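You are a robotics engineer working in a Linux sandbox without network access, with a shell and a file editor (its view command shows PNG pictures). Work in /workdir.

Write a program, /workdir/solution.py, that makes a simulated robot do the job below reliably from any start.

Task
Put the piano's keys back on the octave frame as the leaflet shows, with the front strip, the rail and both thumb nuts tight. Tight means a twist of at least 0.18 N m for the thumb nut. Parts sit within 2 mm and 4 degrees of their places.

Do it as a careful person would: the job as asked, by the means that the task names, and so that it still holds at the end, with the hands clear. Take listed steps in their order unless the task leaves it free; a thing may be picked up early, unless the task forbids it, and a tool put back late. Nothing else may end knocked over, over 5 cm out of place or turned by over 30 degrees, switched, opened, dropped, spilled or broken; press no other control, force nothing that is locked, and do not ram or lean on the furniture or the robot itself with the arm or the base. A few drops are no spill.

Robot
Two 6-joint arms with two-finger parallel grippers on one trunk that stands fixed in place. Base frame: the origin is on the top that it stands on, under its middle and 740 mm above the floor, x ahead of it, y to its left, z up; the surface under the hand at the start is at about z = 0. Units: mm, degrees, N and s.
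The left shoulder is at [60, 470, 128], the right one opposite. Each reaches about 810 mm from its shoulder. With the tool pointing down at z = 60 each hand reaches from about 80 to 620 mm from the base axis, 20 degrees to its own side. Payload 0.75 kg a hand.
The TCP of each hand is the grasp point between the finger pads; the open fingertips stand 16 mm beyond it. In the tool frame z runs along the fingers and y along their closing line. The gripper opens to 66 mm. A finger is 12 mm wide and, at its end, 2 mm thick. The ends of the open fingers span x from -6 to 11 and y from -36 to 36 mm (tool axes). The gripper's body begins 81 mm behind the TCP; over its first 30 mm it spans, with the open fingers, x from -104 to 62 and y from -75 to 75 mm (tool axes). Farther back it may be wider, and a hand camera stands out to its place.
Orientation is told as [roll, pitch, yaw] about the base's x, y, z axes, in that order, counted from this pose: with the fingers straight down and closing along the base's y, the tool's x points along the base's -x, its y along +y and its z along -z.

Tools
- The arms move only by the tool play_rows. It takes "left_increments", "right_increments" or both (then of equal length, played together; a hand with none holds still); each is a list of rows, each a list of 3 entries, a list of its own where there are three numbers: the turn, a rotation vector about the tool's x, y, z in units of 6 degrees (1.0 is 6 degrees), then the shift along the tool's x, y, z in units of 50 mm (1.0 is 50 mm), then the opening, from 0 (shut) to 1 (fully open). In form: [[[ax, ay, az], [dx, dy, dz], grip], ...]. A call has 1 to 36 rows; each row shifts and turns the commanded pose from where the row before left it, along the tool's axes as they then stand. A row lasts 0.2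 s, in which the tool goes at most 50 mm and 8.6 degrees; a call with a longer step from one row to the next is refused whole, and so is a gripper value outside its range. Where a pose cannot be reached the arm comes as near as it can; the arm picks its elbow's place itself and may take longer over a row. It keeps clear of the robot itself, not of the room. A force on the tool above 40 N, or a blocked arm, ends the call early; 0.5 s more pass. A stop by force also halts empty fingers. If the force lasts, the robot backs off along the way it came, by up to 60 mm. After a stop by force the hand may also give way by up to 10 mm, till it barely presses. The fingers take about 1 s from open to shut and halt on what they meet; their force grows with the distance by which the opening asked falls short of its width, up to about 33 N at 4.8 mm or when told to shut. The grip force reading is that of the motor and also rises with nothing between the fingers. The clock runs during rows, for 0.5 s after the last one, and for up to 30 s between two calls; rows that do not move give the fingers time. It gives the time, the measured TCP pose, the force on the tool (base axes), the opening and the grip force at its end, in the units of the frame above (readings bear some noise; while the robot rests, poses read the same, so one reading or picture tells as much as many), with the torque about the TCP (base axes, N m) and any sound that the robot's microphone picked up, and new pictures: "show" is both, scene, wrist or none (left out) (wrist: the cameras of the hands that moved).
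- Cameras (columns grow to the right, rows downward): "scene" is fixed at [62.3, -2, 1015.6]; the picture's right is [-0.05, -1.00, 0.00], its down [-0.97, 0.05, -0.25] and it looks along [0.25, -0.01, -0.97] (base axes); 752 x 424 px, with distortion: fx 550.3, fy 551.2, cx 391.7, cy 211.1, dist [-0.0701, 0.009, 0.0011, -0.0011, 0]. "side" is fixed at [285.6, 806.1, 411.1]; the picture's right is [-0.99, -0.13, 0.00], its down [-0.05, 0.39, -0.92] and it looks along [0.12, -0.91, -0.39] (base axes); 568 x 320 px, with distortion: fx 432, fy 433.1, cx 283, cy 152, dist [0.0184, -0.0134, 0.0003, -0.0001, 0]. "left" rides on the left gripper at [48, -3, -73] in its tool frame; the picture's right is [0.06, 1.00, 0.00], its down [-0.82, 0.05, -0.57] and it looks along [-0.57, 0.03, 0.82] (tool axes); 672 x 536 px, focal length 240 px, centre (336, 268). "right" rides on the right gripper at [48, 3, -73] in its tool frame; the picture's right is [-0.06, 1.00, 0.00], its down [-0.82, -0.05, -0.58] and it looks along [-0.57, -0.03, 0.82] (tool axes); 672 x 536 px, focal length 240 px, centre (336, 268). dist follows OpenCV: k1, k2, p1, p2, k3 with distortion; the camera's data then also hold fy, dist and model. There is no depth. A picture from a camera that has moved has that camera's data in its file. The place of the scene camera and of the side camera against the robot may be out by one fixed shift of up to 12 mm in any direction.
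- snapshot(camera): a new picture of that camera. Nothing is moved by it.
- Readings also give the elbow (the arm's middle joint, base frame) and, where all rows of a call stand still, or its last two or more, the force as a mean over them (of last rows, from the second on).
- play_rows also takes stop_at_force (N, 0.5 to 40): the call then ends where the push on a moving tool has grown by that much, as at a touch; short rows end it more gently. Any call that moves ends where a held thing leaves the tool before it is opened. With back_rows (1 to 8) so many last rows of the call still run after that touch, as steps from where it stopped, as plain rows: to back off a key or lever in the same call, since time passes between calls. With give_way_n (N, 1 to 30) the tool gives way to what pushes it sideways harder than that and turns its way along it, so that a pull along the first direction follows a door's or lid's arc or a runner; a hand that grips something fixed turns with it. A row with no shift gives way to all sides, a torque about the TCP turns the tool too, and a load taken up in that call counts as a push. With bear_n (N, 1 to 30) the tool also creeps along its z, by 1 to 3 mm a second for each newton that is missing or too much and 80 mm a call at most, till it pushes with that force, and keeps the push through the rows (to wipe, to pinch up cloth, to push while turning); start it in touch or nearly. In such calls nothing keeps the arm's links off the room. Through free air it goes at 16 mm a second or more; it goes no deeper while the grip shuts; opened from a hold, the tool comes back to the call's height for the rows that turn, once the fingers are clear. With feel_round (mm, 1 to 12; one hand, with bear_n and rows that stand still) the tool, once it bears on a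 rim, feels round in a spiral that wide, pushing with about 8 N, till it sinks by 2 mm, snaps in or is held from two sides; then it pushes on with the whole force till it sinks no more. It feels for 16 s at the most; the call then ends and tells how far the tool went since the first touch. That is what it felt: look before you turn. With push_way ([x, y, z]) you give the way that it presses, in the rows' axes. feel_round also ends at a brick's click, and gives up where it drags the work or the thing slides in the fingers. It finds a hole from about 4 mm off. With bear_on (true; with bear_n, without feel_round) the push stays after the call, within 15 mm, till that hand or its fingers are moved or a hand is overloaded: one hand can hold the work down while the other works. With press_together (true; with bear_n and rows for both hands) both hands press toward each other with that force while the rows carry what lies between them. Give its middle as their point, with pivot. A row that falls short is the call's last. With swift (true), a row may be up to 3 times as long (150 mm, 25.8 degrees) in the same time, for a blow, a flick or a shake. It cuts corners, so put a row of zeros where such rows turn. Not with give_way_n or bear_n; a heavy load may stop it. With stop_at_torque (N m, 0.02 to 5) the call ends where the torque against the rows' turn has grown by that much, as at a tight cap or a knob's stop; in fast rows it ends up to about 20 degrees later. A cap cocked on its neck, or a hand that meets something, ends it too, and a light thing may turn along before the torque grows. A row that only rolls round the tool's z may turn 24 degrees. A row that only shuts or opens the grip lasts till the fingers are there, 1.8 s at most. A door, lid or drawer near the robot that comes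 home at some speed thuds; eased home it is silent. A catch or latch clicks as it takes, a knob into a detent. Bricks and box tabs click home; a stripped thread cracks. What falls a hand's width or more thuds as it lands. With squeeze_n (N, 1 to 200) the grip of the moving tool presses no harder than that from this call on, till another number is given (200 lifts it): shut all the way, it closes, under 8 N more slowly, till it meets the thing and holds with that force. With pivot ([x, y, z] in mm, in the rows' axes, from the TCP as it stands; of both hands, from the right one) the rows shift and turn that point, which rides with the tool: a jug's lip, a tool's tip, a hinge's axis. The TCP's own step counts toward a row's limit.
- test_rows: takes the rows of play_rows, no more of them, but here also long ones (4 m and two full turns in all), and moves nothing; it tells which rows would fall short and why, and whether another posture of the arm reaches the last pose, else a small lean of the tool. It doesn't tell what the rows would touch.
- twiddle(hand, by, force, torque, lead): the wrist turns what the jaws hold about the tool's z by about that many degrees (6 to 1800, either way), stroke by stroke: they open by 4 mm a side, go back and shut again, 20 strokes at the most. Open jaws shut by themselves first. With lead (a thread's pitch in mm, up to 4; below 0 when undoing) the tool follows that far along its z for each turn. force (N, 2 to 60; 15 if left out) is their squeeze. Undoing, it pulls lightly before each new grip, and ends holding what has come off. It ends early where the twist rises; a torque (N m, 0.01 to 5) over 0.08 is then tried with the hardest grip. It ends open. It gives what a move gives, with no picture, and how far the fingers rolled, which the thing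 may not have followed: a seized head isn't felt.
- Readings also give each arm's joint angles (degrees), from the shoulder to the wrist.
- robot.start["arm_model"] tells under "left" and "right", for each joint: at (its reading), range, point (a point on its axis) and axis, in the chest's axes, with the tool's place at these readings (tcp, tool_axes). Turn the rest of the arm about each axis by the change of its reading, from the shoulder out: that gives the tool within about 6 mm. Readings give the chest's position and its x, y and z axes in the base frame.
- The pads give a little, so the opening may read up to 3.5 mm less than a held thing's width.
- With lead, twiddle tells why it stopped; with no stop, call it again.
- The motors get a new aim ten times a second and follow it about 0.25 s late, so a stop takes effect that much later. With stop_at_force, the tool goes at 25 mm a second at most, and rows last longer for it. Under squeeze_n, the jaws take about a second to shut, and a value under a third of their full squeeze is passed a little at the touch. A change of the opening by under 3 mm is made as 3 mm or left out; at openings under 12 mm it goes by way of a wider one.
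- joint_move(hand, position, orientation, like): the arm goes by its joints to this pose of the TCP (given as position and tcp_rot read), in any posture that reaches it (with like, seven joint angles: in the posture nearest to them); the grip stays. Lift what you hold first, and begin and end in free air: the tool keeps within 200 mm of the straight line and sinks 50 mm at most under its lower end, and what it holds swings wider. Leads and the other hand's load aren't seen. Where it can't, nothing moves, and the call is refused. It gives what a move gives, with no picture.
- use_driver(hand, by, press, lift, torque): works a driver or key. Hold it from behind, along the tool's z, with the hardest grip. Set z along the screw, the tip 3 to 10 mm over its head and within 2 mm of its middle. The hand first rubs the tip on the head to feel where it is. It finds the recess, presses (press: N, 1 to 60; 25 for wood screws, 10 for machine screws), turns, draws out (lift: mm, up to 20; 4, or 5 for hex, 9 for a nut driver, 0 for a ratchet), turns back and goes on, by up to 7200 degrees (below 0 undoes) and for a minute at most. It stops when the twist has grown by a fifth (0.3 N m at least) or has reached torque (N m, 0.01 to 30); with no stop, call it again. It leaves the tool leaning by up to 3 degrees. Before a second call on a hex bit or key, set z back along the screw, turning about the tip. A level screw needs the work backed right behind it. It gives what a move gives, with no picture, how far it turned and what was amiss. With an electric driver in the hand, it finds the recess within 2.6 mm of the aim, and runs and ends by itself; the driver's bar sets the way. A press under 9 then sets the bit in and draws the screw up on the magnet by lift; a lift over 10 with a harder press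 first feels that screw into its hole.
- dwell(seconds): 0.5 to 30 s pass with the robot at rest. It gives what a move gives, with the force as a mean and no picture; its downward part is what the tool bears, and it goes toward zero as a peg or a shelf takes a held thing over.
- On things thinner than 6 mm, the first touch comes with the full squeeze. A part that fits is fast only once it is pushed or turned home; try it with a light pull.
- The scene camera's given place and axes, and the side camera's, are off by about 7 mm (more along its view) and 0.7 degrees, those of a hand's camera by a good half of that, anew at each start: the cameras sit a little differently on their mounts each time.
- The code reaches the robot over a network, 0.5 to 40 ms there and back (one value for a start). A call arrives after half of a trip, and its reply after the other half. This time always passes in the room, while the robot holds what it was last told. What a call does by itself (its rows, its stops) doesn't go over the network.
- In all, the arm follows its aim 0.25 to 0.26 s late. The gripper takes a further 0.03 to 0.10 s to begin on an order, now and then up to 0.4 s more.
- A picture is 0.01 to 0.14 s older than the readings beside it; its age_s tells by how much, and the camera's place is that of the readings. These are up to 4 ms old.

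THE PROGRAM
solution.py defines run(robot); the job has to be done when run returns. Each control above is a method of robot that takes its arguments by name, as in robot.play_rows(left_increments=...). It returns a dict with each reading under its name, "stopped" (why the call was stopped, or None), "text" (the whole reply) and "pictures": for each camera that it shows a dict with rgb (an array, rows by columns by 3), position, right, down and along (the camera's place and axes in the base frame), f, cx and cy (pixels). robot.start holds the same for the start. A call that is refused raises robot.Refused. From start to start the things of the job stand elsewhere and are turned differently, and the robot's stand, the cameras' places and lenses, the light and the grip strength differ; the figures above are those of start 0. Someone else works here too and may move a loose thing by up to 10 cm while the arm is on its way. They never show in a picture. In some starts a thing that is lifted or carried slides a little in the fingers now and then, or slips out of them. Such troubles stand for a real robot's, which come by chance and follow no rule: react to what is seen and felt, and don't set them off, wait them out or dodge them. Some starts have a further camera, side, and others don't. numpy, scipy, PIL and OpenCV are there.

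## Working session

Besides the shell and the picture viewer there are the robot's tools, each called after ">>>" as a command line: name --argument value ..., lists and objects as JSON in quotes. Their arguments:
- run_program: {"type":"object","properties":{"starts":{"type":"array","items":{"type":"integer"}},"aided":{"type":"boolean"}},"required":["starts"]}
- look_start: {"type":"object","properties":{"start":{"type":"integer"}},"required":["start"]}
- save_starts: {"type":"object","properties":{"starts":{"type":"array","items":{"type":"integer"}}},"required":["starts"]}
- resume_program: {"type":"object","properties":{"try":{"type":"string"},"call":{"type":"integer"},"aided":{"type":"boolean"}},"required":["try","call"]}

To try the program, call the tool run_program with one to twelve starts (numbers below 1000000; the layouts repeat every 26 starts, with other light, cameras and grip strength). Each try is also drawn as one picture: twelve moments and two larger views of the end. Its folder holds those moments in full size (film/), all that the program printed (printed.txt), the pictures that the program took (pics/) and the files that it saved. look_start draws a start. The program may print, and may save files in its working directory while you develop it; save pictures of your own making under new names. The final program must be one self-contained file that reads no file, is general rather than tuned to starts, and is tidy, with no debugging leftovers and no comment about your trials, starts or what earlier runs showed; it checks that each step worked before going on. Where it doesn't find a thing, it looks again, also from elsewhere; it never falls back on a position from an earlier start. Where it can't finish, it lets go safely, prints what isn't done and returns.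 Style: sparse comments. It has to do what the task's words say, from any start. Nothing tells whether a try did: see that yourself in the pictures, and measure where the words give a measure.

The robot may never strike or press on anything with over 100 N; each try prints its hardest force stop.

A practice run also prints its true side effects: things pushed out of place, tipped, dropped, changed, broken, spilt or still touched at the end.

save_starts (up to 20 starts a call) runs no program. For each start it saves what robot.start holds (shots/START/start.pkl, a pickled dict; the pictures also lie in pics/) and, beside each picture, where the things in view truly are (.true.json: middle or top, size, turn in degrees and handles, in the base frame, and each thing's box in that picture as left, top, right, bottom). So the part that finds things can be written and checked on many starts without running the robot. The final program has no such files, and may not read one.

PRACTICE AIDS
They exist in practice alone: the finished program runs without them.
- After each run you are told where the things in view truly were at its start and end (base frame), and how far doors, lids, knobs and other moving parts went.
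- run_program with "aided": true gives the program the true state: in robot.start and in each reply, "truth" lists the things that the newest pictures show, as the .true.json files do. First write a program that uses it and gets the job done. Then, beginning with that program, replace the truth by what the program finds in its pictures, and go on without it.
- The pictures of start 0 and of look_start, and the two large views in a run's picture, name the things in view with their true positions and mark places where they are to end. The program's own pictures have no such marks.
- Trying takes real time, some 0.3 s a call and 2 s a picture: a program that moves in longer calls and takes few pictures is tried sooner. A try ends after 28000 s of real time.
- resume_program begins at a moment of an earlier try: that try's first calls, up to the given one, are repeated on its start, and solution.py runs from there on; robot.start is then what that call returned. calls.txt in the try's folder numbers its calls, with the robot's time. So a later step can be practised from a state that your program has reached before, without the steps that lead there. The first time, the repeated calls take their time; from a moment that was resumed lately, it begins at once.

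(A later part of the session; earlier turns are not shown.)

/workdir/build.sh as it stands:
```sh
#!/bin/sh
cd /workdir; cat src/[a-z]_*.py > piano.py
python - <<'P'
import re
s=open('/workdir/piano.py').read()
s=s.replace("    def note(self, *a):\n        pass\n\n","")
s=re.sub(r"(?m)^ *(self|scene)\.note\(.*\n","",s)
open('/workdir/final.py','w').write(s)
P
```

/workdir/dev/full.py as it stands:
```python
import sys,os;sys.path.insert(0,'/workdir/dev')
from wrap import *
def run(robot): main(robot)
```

```bash
cd /workdir && cat src/g_job.py
```

```text
# ---------------------------------------------------------------- the job

# Where the left hand looks from: x, y, z and pitch. The right hand's places mirror these.
LOOKOUTS = ((280, 130, 300, 0), (215, 270, 250, 0), (360, 260, 280, -14),
            (370, 110, 250, -18), (195, 80, 240, 0), (280, 380, 230, 0))
FINGER_LOOKOUTS = (70, 230, 150, 25), (40, 200, 120, 30), (60, 150, 110, 25)
PARKED = 220, 330, 200, 0
THREAD = 5.8     # how high over its seat a nut's thread takes
STROKE = 320
MOVED = 8, 8, 0.1, 0.05, 0.05, 4


# The strip and the rail go in with the end under the camera first.
TILTS = {'strip': 1.9, 'rail': 1.3}


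def gates(kind):
    """Where a part meets something on its way down: x on the part, the height over its seat,
    the best x and y, and the leeway in x and y."""
    back_pin, front_pin, keys = BACK_PIN_TOP - FELT_TOP, FRONT_PIN_TOP - FELT_TOP, SHAPES['C'].high[2]
    slot, stud = BLOCK_TOP - PLATE_TOP, STUD_TOP - RAIL_TOP
    return np.array({
        'black': [(0, back_pin, 0, 0, 0.9, 0.8), (-130, keys, 0, 0, 9, 0.6), (-110, front_pin, 0, 0, 9, 0.8)],
        'white': [(0, back_pin, 0, 0, 0.9, 0.8), (-180, keys, 0, -1.2, 9, 1.7), (-165, front_pin, 0, -0.2, 9, 0.8)],
        'strip': [(-103, slot, 3, 0, 2, 0.8), (103, slot, -0.8, 0, 1.1, 0.9)],
        'rail': [(-STUD_Y, stud + 12, 0, 0, 0.7, 0.7), (STUD_Y, stud + 12, 0, 0, 9, 0.7)],
        'nut': [(0, stud, 0, 0, 0.7, 0.7)]}['white' if kind in WHITES else kind], float)


class Job:
    def __init__(self, robot):
        self.robot = robot
        self.arms = [Arm(robot, side) for side in ('left', 'right')]
        self.scene = Scene(self.arms)
        self.frame = self.scene.frame
        self.busy = None

    # ---- moving

    def load(self, arm):
        return next((p for p in self.scene.parts if p.carrier is arm), None)

    def travel(self, arm, goal, **how):
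        """Up, across and down. Near the trunk the hand does not turn."""
        if self.busy not in (None, arm):
            other, self.busy = self.busy, None
            self.go(other, PARKED)
        self.busy = arm
        load = self.load(arm)
        points = apply(load.place, load.shape.points) if load else TIP[None]
        ends = []
        for T in (arm.pose, goal):
            T = shift(z=max(CARRY - apply(T, points)[:, 2].min(), 0)) @ T
            ends.append([T] + [shift(x=200 - T[0, 3]) @ T] * bool(norm(T[:2, 3]) < 190))
        way = [arm.drawn_in(T) for T in ends[0] + ends[1][::-1]] + [goal]
        arm.move(*[T for T, before in zip(way, [arm.pose] + way) if T is goal or norm(T - before) > 0.1], **how)

    def go(self, arm, lookout, **how):
        x, y, z, pitch = lookout
        self.travel(arm, arm.drawn_in(shift(x, arm.sign * y, z) @ turn(y=pitch) @ DOWN), **how)

    # ---- looking

    def view(self, arm):
        return View(arm, self.robot.snapshot(camera=arm.side)['pictures'][arm.side])

    def calibrate(self, arm):
        for lookout in FINGER_LOOKOUTS:
            self.go(arm, lookout, gap=FULL_GAP)
            if calibrate_mount(self.view(arm)):
                return

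    def look(self, arm, lookout):
        """A view from there, or None if it cannot be tied to the frame."""
        self.go(arm, lookout, gap=FULL_GAP)
        view, scene = self.view(arm), self.scene
        match = scene.mat and scene.fit(view)
        if match and match.get(self.frame, 1) > scene.enough or find_frame(scene, view):
            find_mat(scene, view)
            forget_gone(scene, view)
            return view
        return None

    def survey(self, arm, lookout):
        view = self.look(arm, lookout)
        if view:
            find_parts(self.scene, view)
        return view

    def examine(self, view, kind):
        """If the view seems to show a fallen part, looks at that from three sides to learn how it lies."""
        guess = find_fallen(self.scene, [view], kind)
        if guess is None:
            return
        x, y, _ = guess.centre
        arm, height, views = self.arms[int(y < 0)], 100 + np.ptp(guess.shape.points[:, 0]) / 2, {}
        for ahead, aside in (45, -65), (5, 65), (0, 0):
            view = self.look(arm, (np.clip(x + ahead, 170, 480), abs(y) + aside, height, 0))
            if view:
                views[view] = inv(self.frame.pose) @ view.T
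        for view, camera in views.items():
            view.T = self.frame.pose @ camera
        part = views and find_fallen(self.scene, [*views][::-1], kind)
        if part:
            self.scene.parts.append(part)

    def prepare(self):
        self.busy = self.arms[1]
        for arm in self.arms:
            self.calibrate(arm)
            for lookout in LOOKOUTS[:3]:
                self.survey(arm, lookout)

    def search_places(self):
        """Arms and lookouts: over where the busy hand is, then all round, then afresh from elsewhere."""
        x, y = self.busy.pose[:2, 3]
        yield self.busy, (max(x - 20, 180), self.busy.sign * y, 240, np.clip(10 - x / 20, -12, 0))
        for aside in 0, 35, -35:
            for (x, y, z, pitch), arm in itertools.product(LOOKOUTS[3:] + LOOKOUTS[:3], self.arms):
                yield arm, (x - aside, y + aside, z - abs(aside), pitch)
            self.scene.parts, self.scene.false_finds = [p for p in self.scene.parts if p.carrier], []
            self.scene.enough = max(self.scene.enough - 0.08, POOR_MATCH)

    def locate(self, kind, seat):
        """The loose parts of this kind, the nearest to the seat first. One that is astray is looked for."""
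        scene, goal = self.scene, apply(self.frame.pose @ seat, SHAPES[kind].centre)
        for looks, place in enumerate(self.search_places()):
            loose = [p for p in scene.parts if p.kind == kind and p.carrier is None]
            if loose and (looks > 4 or not scene.missing(kind)):
                return sorted(loose, key=lambda p: (lies_flat(p), norm(p.centre - goal)))
            with contextlib.suppress(Trouble):
                view = self.survey(*place)
                if view and STOCK[kind] > sum(p.kind == kind for p in scene.parts):
                    self.examine(view, kind)
        raise Lost('it is nowhere to be seen')

    def sight(self, arm, part, spreads):
        """Measures a loose part from close by."""
        view, scene, spreads = self.view(arm), self.scene, spreads if lies_flat(part) else TUMBLED
        alone = view.without([thing for thing in scene.things_for(view) if thing is not part])
        if all(scene.fit(v, {part: spreads}).get(part, 0) < scene.enough for v in (view, alone)):
            scene.parts.remove(part)
            scene.false_finds.append(part.centre)
            find_parts(scene, view, 170)
            raise Trouble('it is not where it was')
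        kind = part.kind
        name_keys(scene, view)
        if part.kind != kind:
            raise Trouble('it is another key')

    def watch(self, arm, part, spreads=HELD, with_frame=True):
        """Measures the held part. A poorer match will do while it is followed step by step."""
        view, scene = self.view(arm), self.scene
        match = scene.fit(view, {part: spreads}, rough=spreads is not HELD)
        held, frame, place = match.get(part, 0), match.get(self.frame, 0), part.place
        if held < 0.7 or frame < scene.enough:
            match = scene.fit(view, {part: SLID})
            if match.get(part, 0) < held + 0.05:
                part.place = place
            held, frame = max(held, match.get(part, 0)), max(frame, match.get(self.frame, 0))
        least = scene.enough - 0.15 * (spreads is HELD)
        if held < least:
            raise Trouble('the held part is not as expected')
        if with_frame and frame < least:
            raise Trouble('the frame is not where it was')

    # ---- handling

    def straddle(self, arm, part, grip):
        """Brings the open fingers down round the part. Returns whether they got there."""
        gap, depth = opening_for(self.scene, part, levelled(part), grip)[0], HOLDS[part.kind][2]
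        arm.move(*(shift(z=depth + z) @ levelled(part) @ grip for z in (30, 14)), gap=gap)
        self.sight(arm, part, LYING)
        arm.move(*(shift(z=z) @ levelled(part) @ grip for z in (depth + 14, 0)), step=12)
        for _ in range(4):
            self.sight(arm, part, LYING)
            tip = apply(arm.pose, TIP)
            miss = apply(levelled(part) @ grip, TIP) - tip
            if (abs(miss @ arm.pose[:3, :3]) < [3.5, 3, 2 if lies_flat(part) else 4]).all():
                return True
            if miss[2] > 2:
                break
            arm.steer(tip, 0.8 * miss, 0, max(-miss[2], 0))
        return False

    def grasp(self, arm, part, grip):
        """Shuts the fingers, which square the part up. Returns whether they hold it."""
        arm.set_fingers(0, squeeze_n=200)
        if not -4 < arm.gap - width_in(part, grip) < 3:
            return False
        part.attach(arm)
        across = part.place[:3, :3] @ np.round(grip[:3, 1])
        part.place = nudged(part.place, np.r_[0, 0, 0, np.degrees(np.cross(across, [0, 1, 0]))], TIP)
        part.place[1, 3] -= apply(part.place, [0, 0, part.shape.centre[2]])[1]
        return True

    def pick(self, arm, part, grip):
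        self.travel(arm, shift(z=55) @ levelled(part) @ grip, gap=width_in(part, grip) + 16)
        self.sight(arm, part, MOVED)
        if not any(self.straddle(arm, part, grip) for _ in range(3)):
            raise Trouble('the fingers do not get round it')
        if lies_flat(part):
            part.home = part.pose
        if not self.grasp(arm, part, grip):
            self.scene.parts.remove(part)
            self.scene.false_finds.append(part.centre)
            raise Trouble('the fingers missed it')

    def let_go(self, arm, part, carrier, place):
        arm.set_fingers(width_in(part, inv(part.place)) + 7)
        part.carrier, part.place = carrier, place
        arm.move(shift(z=45) @ arm.pose, step=10)

    def put_down(self, arm, part, spot, anyway=False):
        self.travel(arm, shift(z=30) @ spot @ inv(part.place))
        for spreads, height in (JUST_TAKEN, 8), (HELD, -0.5):
            with contextlib.suppress(*[Trouble] * anyway):
                self.watch(arm, part, spreads, with_frame=False)
            arm.move(shift(z=height) @ spot @ inv(part.place), step=6, touching=height < 0)
        self.let_go(arm, part, None, shift(*(part.pose - spot)[:2, 3]) @ spot)

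    def take_over(self, arm, part, grip):
        """Closes in on the part that the other hand holds out. Returns whether this hand holds it too."""
        self.travel(arm, part.pose @ grip @ shift(z=-90), gap=width_in(part, grip) + 24)
        for back, spreads in (45, OFFERED), (20, OFFERED), (0, SLID), (0, JUST_TAKEN):
            part.attach(arm)
            match = self.scene.fit(self.view(arm), {part: spreads}).get(part, 0)
            self.note(part, 'offered', round(match, 2), apply(grip, TIP) - apply(inv(part.place), TIP))
            part.attach(None)
            if match < POOR_MATCH and back < 45:
                return False
            arm.move(part.pose @ grip @ shift(z=-back), step=12)
        return self.grasp(arm, part, grip)

    def turn_upright(self, part):
        """One hand lifts a tipped part and holds it out, and the other takes it from its top."""
        giver, grip, taker, other, meeting = plan_turning(self.scene, part)
        self.pick(giver, part, grip)
        self.travel(giver, meeting @ inv(part.place))
        place, self.busy, taken = part.place, taker, False
        with contextlib.suppress(Trouble):
            taken = self.take_over(taker, part, other)
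        holder, empty = (taker, giver) if taken else (giver, taker)
        if not taken:
            part.carrier, part.place = giver, place
        self.busy = empty
        empty.set_fingers(44)
        empty.move(empty.drawn_in(empty.pose @ shift(z=-90)))
        self.go(empty, PARKED)
        self.busy = holder

    def stroke_over(self, nut):
        """Brushes the top of a nut that lies on its rim, so that it falls onto its hub."""
        arm, way = self.arms[int(nut.centre[1] < 0)], nut.pose[:3, 2] * [1, 1, 0]
        self.travel(arm, arm.drawn_in(pose(nut.centre + [0, 0, 55]) @ DOWN), gap=40)
        self.sight(arm, nut, MOVED)
        self.scene.parts.remove(nut)
        first, last = (pose(nut.centre + [0, 0, 8] + d * way / norm(way)) @ DOWN @ pose(-TIP) for d in (24, -22))
        arm.move(shift(z=30) @ first, first, step=10, gap=0)
        arm.move(last, shift(z=40) @ last, step=6)

    def lower(self, arm, part, seat, bias):
        """Steers the part down through its gates. Returns whether it got through."""
        table = gates(part.kind)
        marks, levels, aims, leeway = table[:, :1] * [1, 0, 0], table[:, 1], table[:, 2:4] + bias, table[:, 4:]
        stance = pose(marks[0]) @ shift(*aims[0]) @ turn(y=-TILTS.get(part.kind, 0)) @ pose(-marks[0])

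        def tool_at(height):
            return shift(z=height) @ self.frame.pose @ seat @ stance @ inv(part.place)

        def misses():
            off = apply(inv(self.frame.pose @ seat) @ part.pose, marks) - marks
            return off[:, 2], off[:, :2] - aims

        self.travel(arm, tool_at(levels[0] + 24))
        self.watch(arm, part, JUST_TAKEN)
        for _ in range(3):
            arm.move(tool_at(levels[0] + 24), tool_at(levels[0] + 9), step=12)
            self.watch(arm, part)
            if abs(misses()[1][0]).max() < 2.2:
                break
        gap = HOLDS[part.kind][0] + 7
        floor = next(h for h in range(99) if finger_room(self.scene, tool_at(h), gap, part) > 0.4)
        if part.kind == 'nut':
            floor = THREAD
        strain, held = arm.strain, part.place
        for _ in range(25):
            heights, off = misses()
            clearance = heights - levels
            ahead = clearance > -2.5
            astray = ahead & (abs(off) > leeway).any(1)
            self.note(part, heights, off[[0, -1]].ravel(), arm.strain - strain, floor)
            if not ahead.any() or (heights[0] < floor + 0.7 and not astray.any()):
                arm.steer(part.centre, (0, 0), 0, max(heights[0] - floor, 0))
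                return True
            if norm((arm.strain - strain) / [5, 5, 12]) > 1 or abs(angles(part.place @ inv(held))[1]) > 2.5:
                return False
            drop = min(4 + max(clearance[ahead].min() - 2, 0), heights[0] - floor,
                       (clearance - 2)[astray & (clearance > -1)].min(initial=99))
            drop = drop * (drop > 0.7)
            along = off[np.where(ahead, clearance, 99).argmin(), 0] * (0.7 if ahead[0] or part.kind == 'strip' else 0.2)
            across = off[:, 1] * np.where(ahead, 0.7, 0.2)
            span = marks[-1, 0] - marks[0, 0]
            yaw = np.degrees((across[0] - across[-1]) / span) if span else 0
            aside = -(self.frame.pose @ seat)[:3, :2] @ [along, across[0]]
            arm.steer(apply(part.pose, marks[0]), aside, yaw, drop)
            self.watch(arm, part)
        return False

    def note(self, *a):
        pass

    def insert(self, arm, part, seat):
        for bias in (0, 0), (0, 0), (1.2, 0), (-1.2, 0), (0, 0.9), (0, -0.9):
            if self.lower(arm, part, seat, bias):
                return
        raise Trouble('it does not go down')

    def regrip(self, arm, nut, seat, squeeze):
        """Opens, winds the wrist back and shuts on the middle of the nut. Returns the nut's height over its seat."""
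        arm.set_fingers(44)
        arm.roll(arm.sign * arm.command[5] - STROKE / 2)
        for _ in range(4):
            self.scene.fit(self.view(arm), {nut: ON_STUD, self.frame: NUDGED})
            off = nut.pose[:3, 3] - apply(arm.pose, [1.5, 0, 0])
            drop = arm.pose[2, 3] - (RAIL_TOP + FINGER_TIP + 4.5)
            self.note(nut, off[:2], drop, nut.place[2, 3] - seat[2, 3])
            if norm(off[:2]) < 1.8 and abs(drop) < 2.5:
                break
            arm.steer(arm.pose[:3, 3], 0.8 * off, 0, drop * (abs(drop) > 1))
        arm.set_fingers(0, squeeze_n=squeeze)
        return nut.place[2, 3] - seat[2, 3]

    def tighten(self, arm, nut, seat):
        """Spins the nut down with a light grip, and twists it tight with the hardest."""
        nut.carrier, nut.place = self.frame, shift(z=THREAD) @ seat
        twists = [0.24, 0.22, 0.2, 0.19]
        for stroke in range(14):
            with contextlib.suppress(Trouble):
                if self.regrip(arm, nut, seat, 14) > THREAD - 1.5 and stroke > 3 or not twists:
                    break
                if arm.roll(STROKE, stop_at_torque=0.08) and self.regrip(arm, nut, seat, 200) < 2.5:
                    torque = twists.pop(0)
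                    if all('torque' in arm.roll(angle, step=3, stop_at_torque=torque) for angle in (48, 30)):
                        return True
        return False

    def check(self, arm, part, seat):
        """A part that is not in its seat counts as loose again."""
        ends = gates(part.kind)[:, :1] * [1, 0, 0]
        for look, spreads in enumerate((JUST_SEATED, JUST_SEATED, ASKEW, ASKEW, JUST_SEATED)):
            part.place, least = seat, self.scene.enough if look < 4 else POOR_MATCH
            match = self.scene.fit(self.view(arm), {part: spreads}).get(part, 0)
            off = apply(inv(seat) @ part.place, ends) - ends
            self.note(part, 'check', round(match, 2), off)
            if match > least and (off < [2.5, 3, 5]).all() and (off > [-2.5, -3, -8]).all():
                part.place = seat
                return
            if spreads is ASKEW and match > least:
                part.attach(None)
                break
            arm.move(arm.drawn_in(shift(-20, 0, 15) @ arm.pose))
        else:
            self.scene.parts.remove(part)
        raise Trouble('it is not in its seat')

    def advance(self, kind, seat):
        """Takes a part of this kind one step nearer to the seat. Returns whether it is there."""
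        parts = self.locate(kind, seat)
        if tipped(parts[0]):
            (self.stroke_over if kind == 'nut' else self.turn_upright)(parts[0])
            return False
        part, arm, grip, goal, final = plan(self.scene, [p for p in parts if not tipped(p)], seat)
        self.pick(arm, part, grip)
        if not final:
            self.put_down(arm, part, goal)
            return False
        seat = min(alike(kind, seat), key=lambda T: norm(self.frame.pose @ T - goal))
        self.insert(arm, part, seat)
        if kind == 'nut' and not self.tighten(arm, part, seat):
            print('A thumb nut may not be tight.')
        self.let_go(arm, part, self.frame, seat)
        self.check(arm, part, seat)
        return True

    def free_hand(self):
        """Lays down what the busy hand holds, and forgets what it has lost. Returns whether it laid anything down."""
        arm = self.busy
        part = self.load(arm)
        holds = part and arm.gap > width_in(part, inv(part.place)) - 4
        if holds:
            roll = quarter_roll(DOWN @ part.place)
            spots = [part.home] * (part.home is not None and not roll)
            spots += table_spots(self.scene, part, roll, (0, -30, 30, -100, 100, -170, 170))
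            reached = (T for spot in spots for T in within_reach(arm, alike(part.kind, spot), inv(part.place), 1))
            self.put_down(arm, part, next(reached, spots[0]), anyway=True)
        elif part:
            self.scene.parts.remove(part)
        if arm.opening == 0:
            arm.set_fingers(arm.gap + 8)
        return holds

    def install(self, kind, seat):
        reason = 'too many tries'
        for attempt in range(12):
            self.scene.enough = np.clip(GOOD_MATCH - 0.05 * (attempt - 2), POOR_MATCH, GOOD_MATCH)
            try:
                if self.free_hand():
                    self.survey(self.busy, LOOKOUTS[0])
                if self.advance(kind, seat):
                    return
            except Lost:
                raise
            except Trouble as trouble:
                reason = trouble
        raise Trouble(reason)


def run(robot):
    job, to_do = Job(robot), seats()
    try:
        job.prepare()
        while to_do:
            job.install(*to_do[0][1:])
            to_do.pop(0)
    except Trouble as trouble:
        print(f'Stopped at the {to_do[0][0]}: {trouble}. Not in place:', ', '.join(name for name, *_ in to_do))
    try:
        job.free_hand()
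        job.go(job.busy, PARKED)
    except Trouble as trouble:
        print(f'The hands are not clear: {trouble}.')
```

```bash
cd /workdir && ./build.sh && cp dev/full.py solution.py && cat dev/wrap.py
```

```text
"""dev wrapper: logs everything to log.txt, dumps the scene before/after each fit, prints little"""
import sys,pickle,time,traceback,builtins,re;sys.path.insert(0,'/workdir')
import piano
from piano import *
np.set_printoptions(precision=1,suppress=True,linewidth=220,floatmode='fixed')
class Log:
    f=None;calls=0;t=0;fits=None;brief=''
def log(*a):
    print(f'[{Log.calls}]',*a,file=Log.f,flush=True)
class Proxy:
    def __init__(s,r): s._r=r;s.start=r.start;s.Refused=r.Refused
    def __getattr__(s,n):
        def f(**k):
            Log.calls+=1;o=getattr(s._r,n)(**k);Log.t=o.get('t',Log.t)
            if o.get('truth'): Log.truth=o['truth'];pickle.dump((Log.calls,o['truth']),Log.truths);Log.truths.flush()
            if n=='play_rows':
                side='left' if 'left_increments' in k else 'right'
                extra=[l for l in o['text'].split('\n') if not re.match(r't:|left_|right_|chest|stops so far|(left|right) joints allow|$',l)]
                if (o['stopped'] or extra) and 'torque grew' not in str(o['stopped']): log('  !!',o['stopped'],extra)
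                Log.force=np.array(o[side+'_force']);Log.grip=o[side+'_gripper_force']
                if 'stop_at_torque' in k: Log.torque=o[side+'_torque'][2]
            elif n!='snapshot': log(n,k,o['stopped'],[l for l in o['text'].split('\n') if not re.match(r'left_|right_|chest',l)],o.get(k.get('hand','')+'_position'),o.get(k.get('hand','')+'_force'))
            return o
        return f
def state(sc,extra=()):
    ps=list(sc.parts)+[p for p in extra if p not in sc.parts and p is not sc.frame]
    car=lambda p: None if p.carrier is None else 'frame' if p.carrier is sc.frame else p.carrier.side
    return dict(frame=sc.frame.place.copy(),mat=sc.mat,green=sc.green[::50].copy(),doubt=sc.doubt.copy(),n=len(sc.parts),parts=[(p.kind,p.place.copy(),car(p)) for p in ps],
        arms=[{k:copy.copy(v) for k,v in vars(a).items() if k!='robot'} for a in sc.arms]),ps
def describe(p):
    return f'{p.kind} {p.centre} roll {roll_of(p.pose):.0f} pitch {-np.degrees(np.arcsin(p.pose[2,0])):.0f} yaw {heading(p.pose):.0f}'
def install_hooks():
    fit0=Scene.fit
    def fit(sc,view,free=None,things=None,frame_shift=(0,0,0),**k):
        k['frame_shift']=frame_shift
        s,ps=state(sc,things or ());t=time.time();m=fit0(sc,view,free,things,**k)
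        if k.get('learn',True):
            idx=lambda p: -1 if p is sc.frame else ps.index(p)
            pickle.dump(dict(call=Log.calls,side=view.arm.side,before=s,after=state(sc,things or ())[0],free={idx(p):v for p,v in (free or {}).items()},things=things and [idx(p) for p in things],k=k,match={idx(p):v for p,v in m.items()}),Log.fits);Log.fits.flush()
            main=[p for p in ps if p.carrier is view.arm or p in (free or {})]
            Log.last=f"fr {m.get(sc.frame,0):.2f} "+' '.join(f'{p.kind} {m.get(p,0):.2f}'+(f' hand {apply(inv(p.place),TIP)} {angles(p.place@DOWN)}' if p.carrier is view.arm else '') for p in main)
            if not any(p.carrier is view.arm for p in main) or free: log(' fit',view.arm.side[0],Log.last,view.arm.pose[:3,3],'off',view.arm.offset,'F',sc.frame.pose[:2,3],round(heading(sc.frame.pose),1),f'{time.time()-t:.1f}s')
        return m
    Scene.fit=fit
    play0=Arm.play
    def play(a,aims,*x,**k):
        q0,c0=a.q.copy(),a.command.copy()
        try: return play0(a,aims,*x,**k)
        finally: pickle.dump((Log.calls,a.side,q0,c0,np.array(aims),a.q.copy(),a.lag.copy(),a.offset.copy(),a.gap,Log.force),Log.moves);Log.moves.flush()
    Arm.play=play
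    def note(job,part,*a): log('  ',part.kind,*[str(np.round(x,2) if isinstance(x,float) else x).replace('\n','') for x in a],'|',Log.last,'fz',Log.force[2])
    Job.note=note
    ff0=piano.find_fallen
    def ff(sc,views,kind):
        C=[];t=time.time();sc.note=lambda p,m,c,s,e: C.append((m*e,m,c,s,e,p));o=ff0(sc,views,kind)
        pickle.dump((state(sc)[0],kind,[(v.call,v.arm.side,v.T) for v in views],sc.enough),open(f'fallen_{Log.calls}_{len(views)}.pkl','wb'))
        Log.brief+='E'*(len(views)>1);log('FALLEN',kind,len(views),'->',o and describe(o),f'{time.time()-t:.0f}s')
        for _,m,c,s,e,p in sorted(C,key=lambda c:-c[0])[:3]: log(f'      m{m:.2f} sh{s/c:.2f} ex{e/c:.2f} n{c:.0f}',describe(p))
        return o
    piano.find_fallen=ff
    v0=Job.view
    def view(job,arm):
        v=v0(job,arm);v.call=Log.calls;return v
    Job.view=view
    roll0=Arm.roll
    def roll(a,angle,*x,**k):
        q=a.q[5];o=roll0(a,angle,*x,**k)
        if k: log('   roll',angle,k,'turned',round(a.sign*(q-a.q[5])),o[-200:][16:70],'gap',a.gap,'tq',Log.torque,'grip',Log.grip)
        return o
    Arm.roll=roll
    def trace(name,tag):
        f0=getattr(Job,name)
        def f(job,*a,**k):
            log(name,*[getattr(x,'side',None) or getattr(x,'kind',None) or (x if isinstance(x,(str,tuple)) else '') for x in a],f't={Log.t:.0f}');Log.brief+=tag
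            try: return f0(job,*a,**k)
            except Trouble as e:
                if not getattr(e,'seen',0): e.seen=1;log('TROUBLE in',name,e);Log.brief+=f'<{Log.calls}:{str(e)[:14]+str(e)[44:64] if len(str(e))>44 else e}>'
                raise
        setattr(Job,name,f)
    for n,t in dict(survey='s',pick='p',put_down='d',lower='L',tighten='T',check='c',stroke_over='K',turn_upright='U',take_over='O',install=' ').items():
        if hasattr(Job,n): trace(n,t)
    i0=Job.install
    def install(job,*a,**k):
        pickle.dump((Log.calls,state(job.scene)[0],job.busy and job.busy.side),open(f'state_{Log.calls}.pkl','wb'))
        Log.brief+='|'+str(a[0]);return i0(job,*a,**k)
    Job.install=install
def restore(sc,s):
    for a,d in zip(sc.arms,s['arms']): vars(a).update(copy.deepcopy(d))
    sc.frame.place,sc.mat,sc.doubt=s['frame'].copy(),s['mat'],s['doubt'].copy();ps=[];sc.green=s.get('green',sc.green)
    for k,T,c in s['parts']:
        p=Part(k,T.copy());p.carrier={None:None,'frame':sc.frame,'left':sc.arms[0],'right':sc.arms[1]}[c];ps.append(p)
    sc.parts=ps[:s['n']];return ps
def resumed(robot,run,call):
    d='/workdir/runs/'+run;now=robot.start;robot.start=pickle.load(open(d+'/start.pkl','rb'));pickle.dump(robot.start,open('start.pkl','wb'))
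    job=Job(robot);Log.calls,s,busy=pickle.load(open(f'{d}/state_{call}.pkl','rb'));restore(job.scene,s)
    job.busy=next((a for a in job.arms if a.side==busy),None);return job
def resumed_fit(robot,run,call):
    d='/workdir/runs/'+run;robot.start=pickle.load(open(d+'/start.pkl','rb'));pickle.dump(robot.start,open('start.pkl','wb'))
    job=Job(robot);f=open(d+'/fits.pkl','rb');rec=None
    while 1:
        try: r=pickle.load(f)
        except Exception: break
        if r['call']==call: rec=r
    restore(job.scene,rec['after']);Log.calls=call;Log.force=np.zeros(3)
    job.busy=next(a for a in job.arms if a.side==rec['side']);return job
def main(robot,body=None):
    Log.f=open('log.txt','w');Log.fits=open('fits.pkl','wb');Log.moves=open('moves.pkl','wb');Log.truths=open('truth.pkl','wb');install_hooks();t=time.time()
    pickle.dump({k:v for k,v in robot.start.items()},open('start.pkl','wb'))
    piano.print=lambda *a: log('PRINT',*a)
    try: (body or piano.run)(Proxy(robot))
    except Exception: log(traceback.format_exc());print(traceback.format_exc()[-150:])
    print(Log.brief,f'calls {Log.calls} t {Log.t:.0f} real {time.time()-t:.0f}')
```

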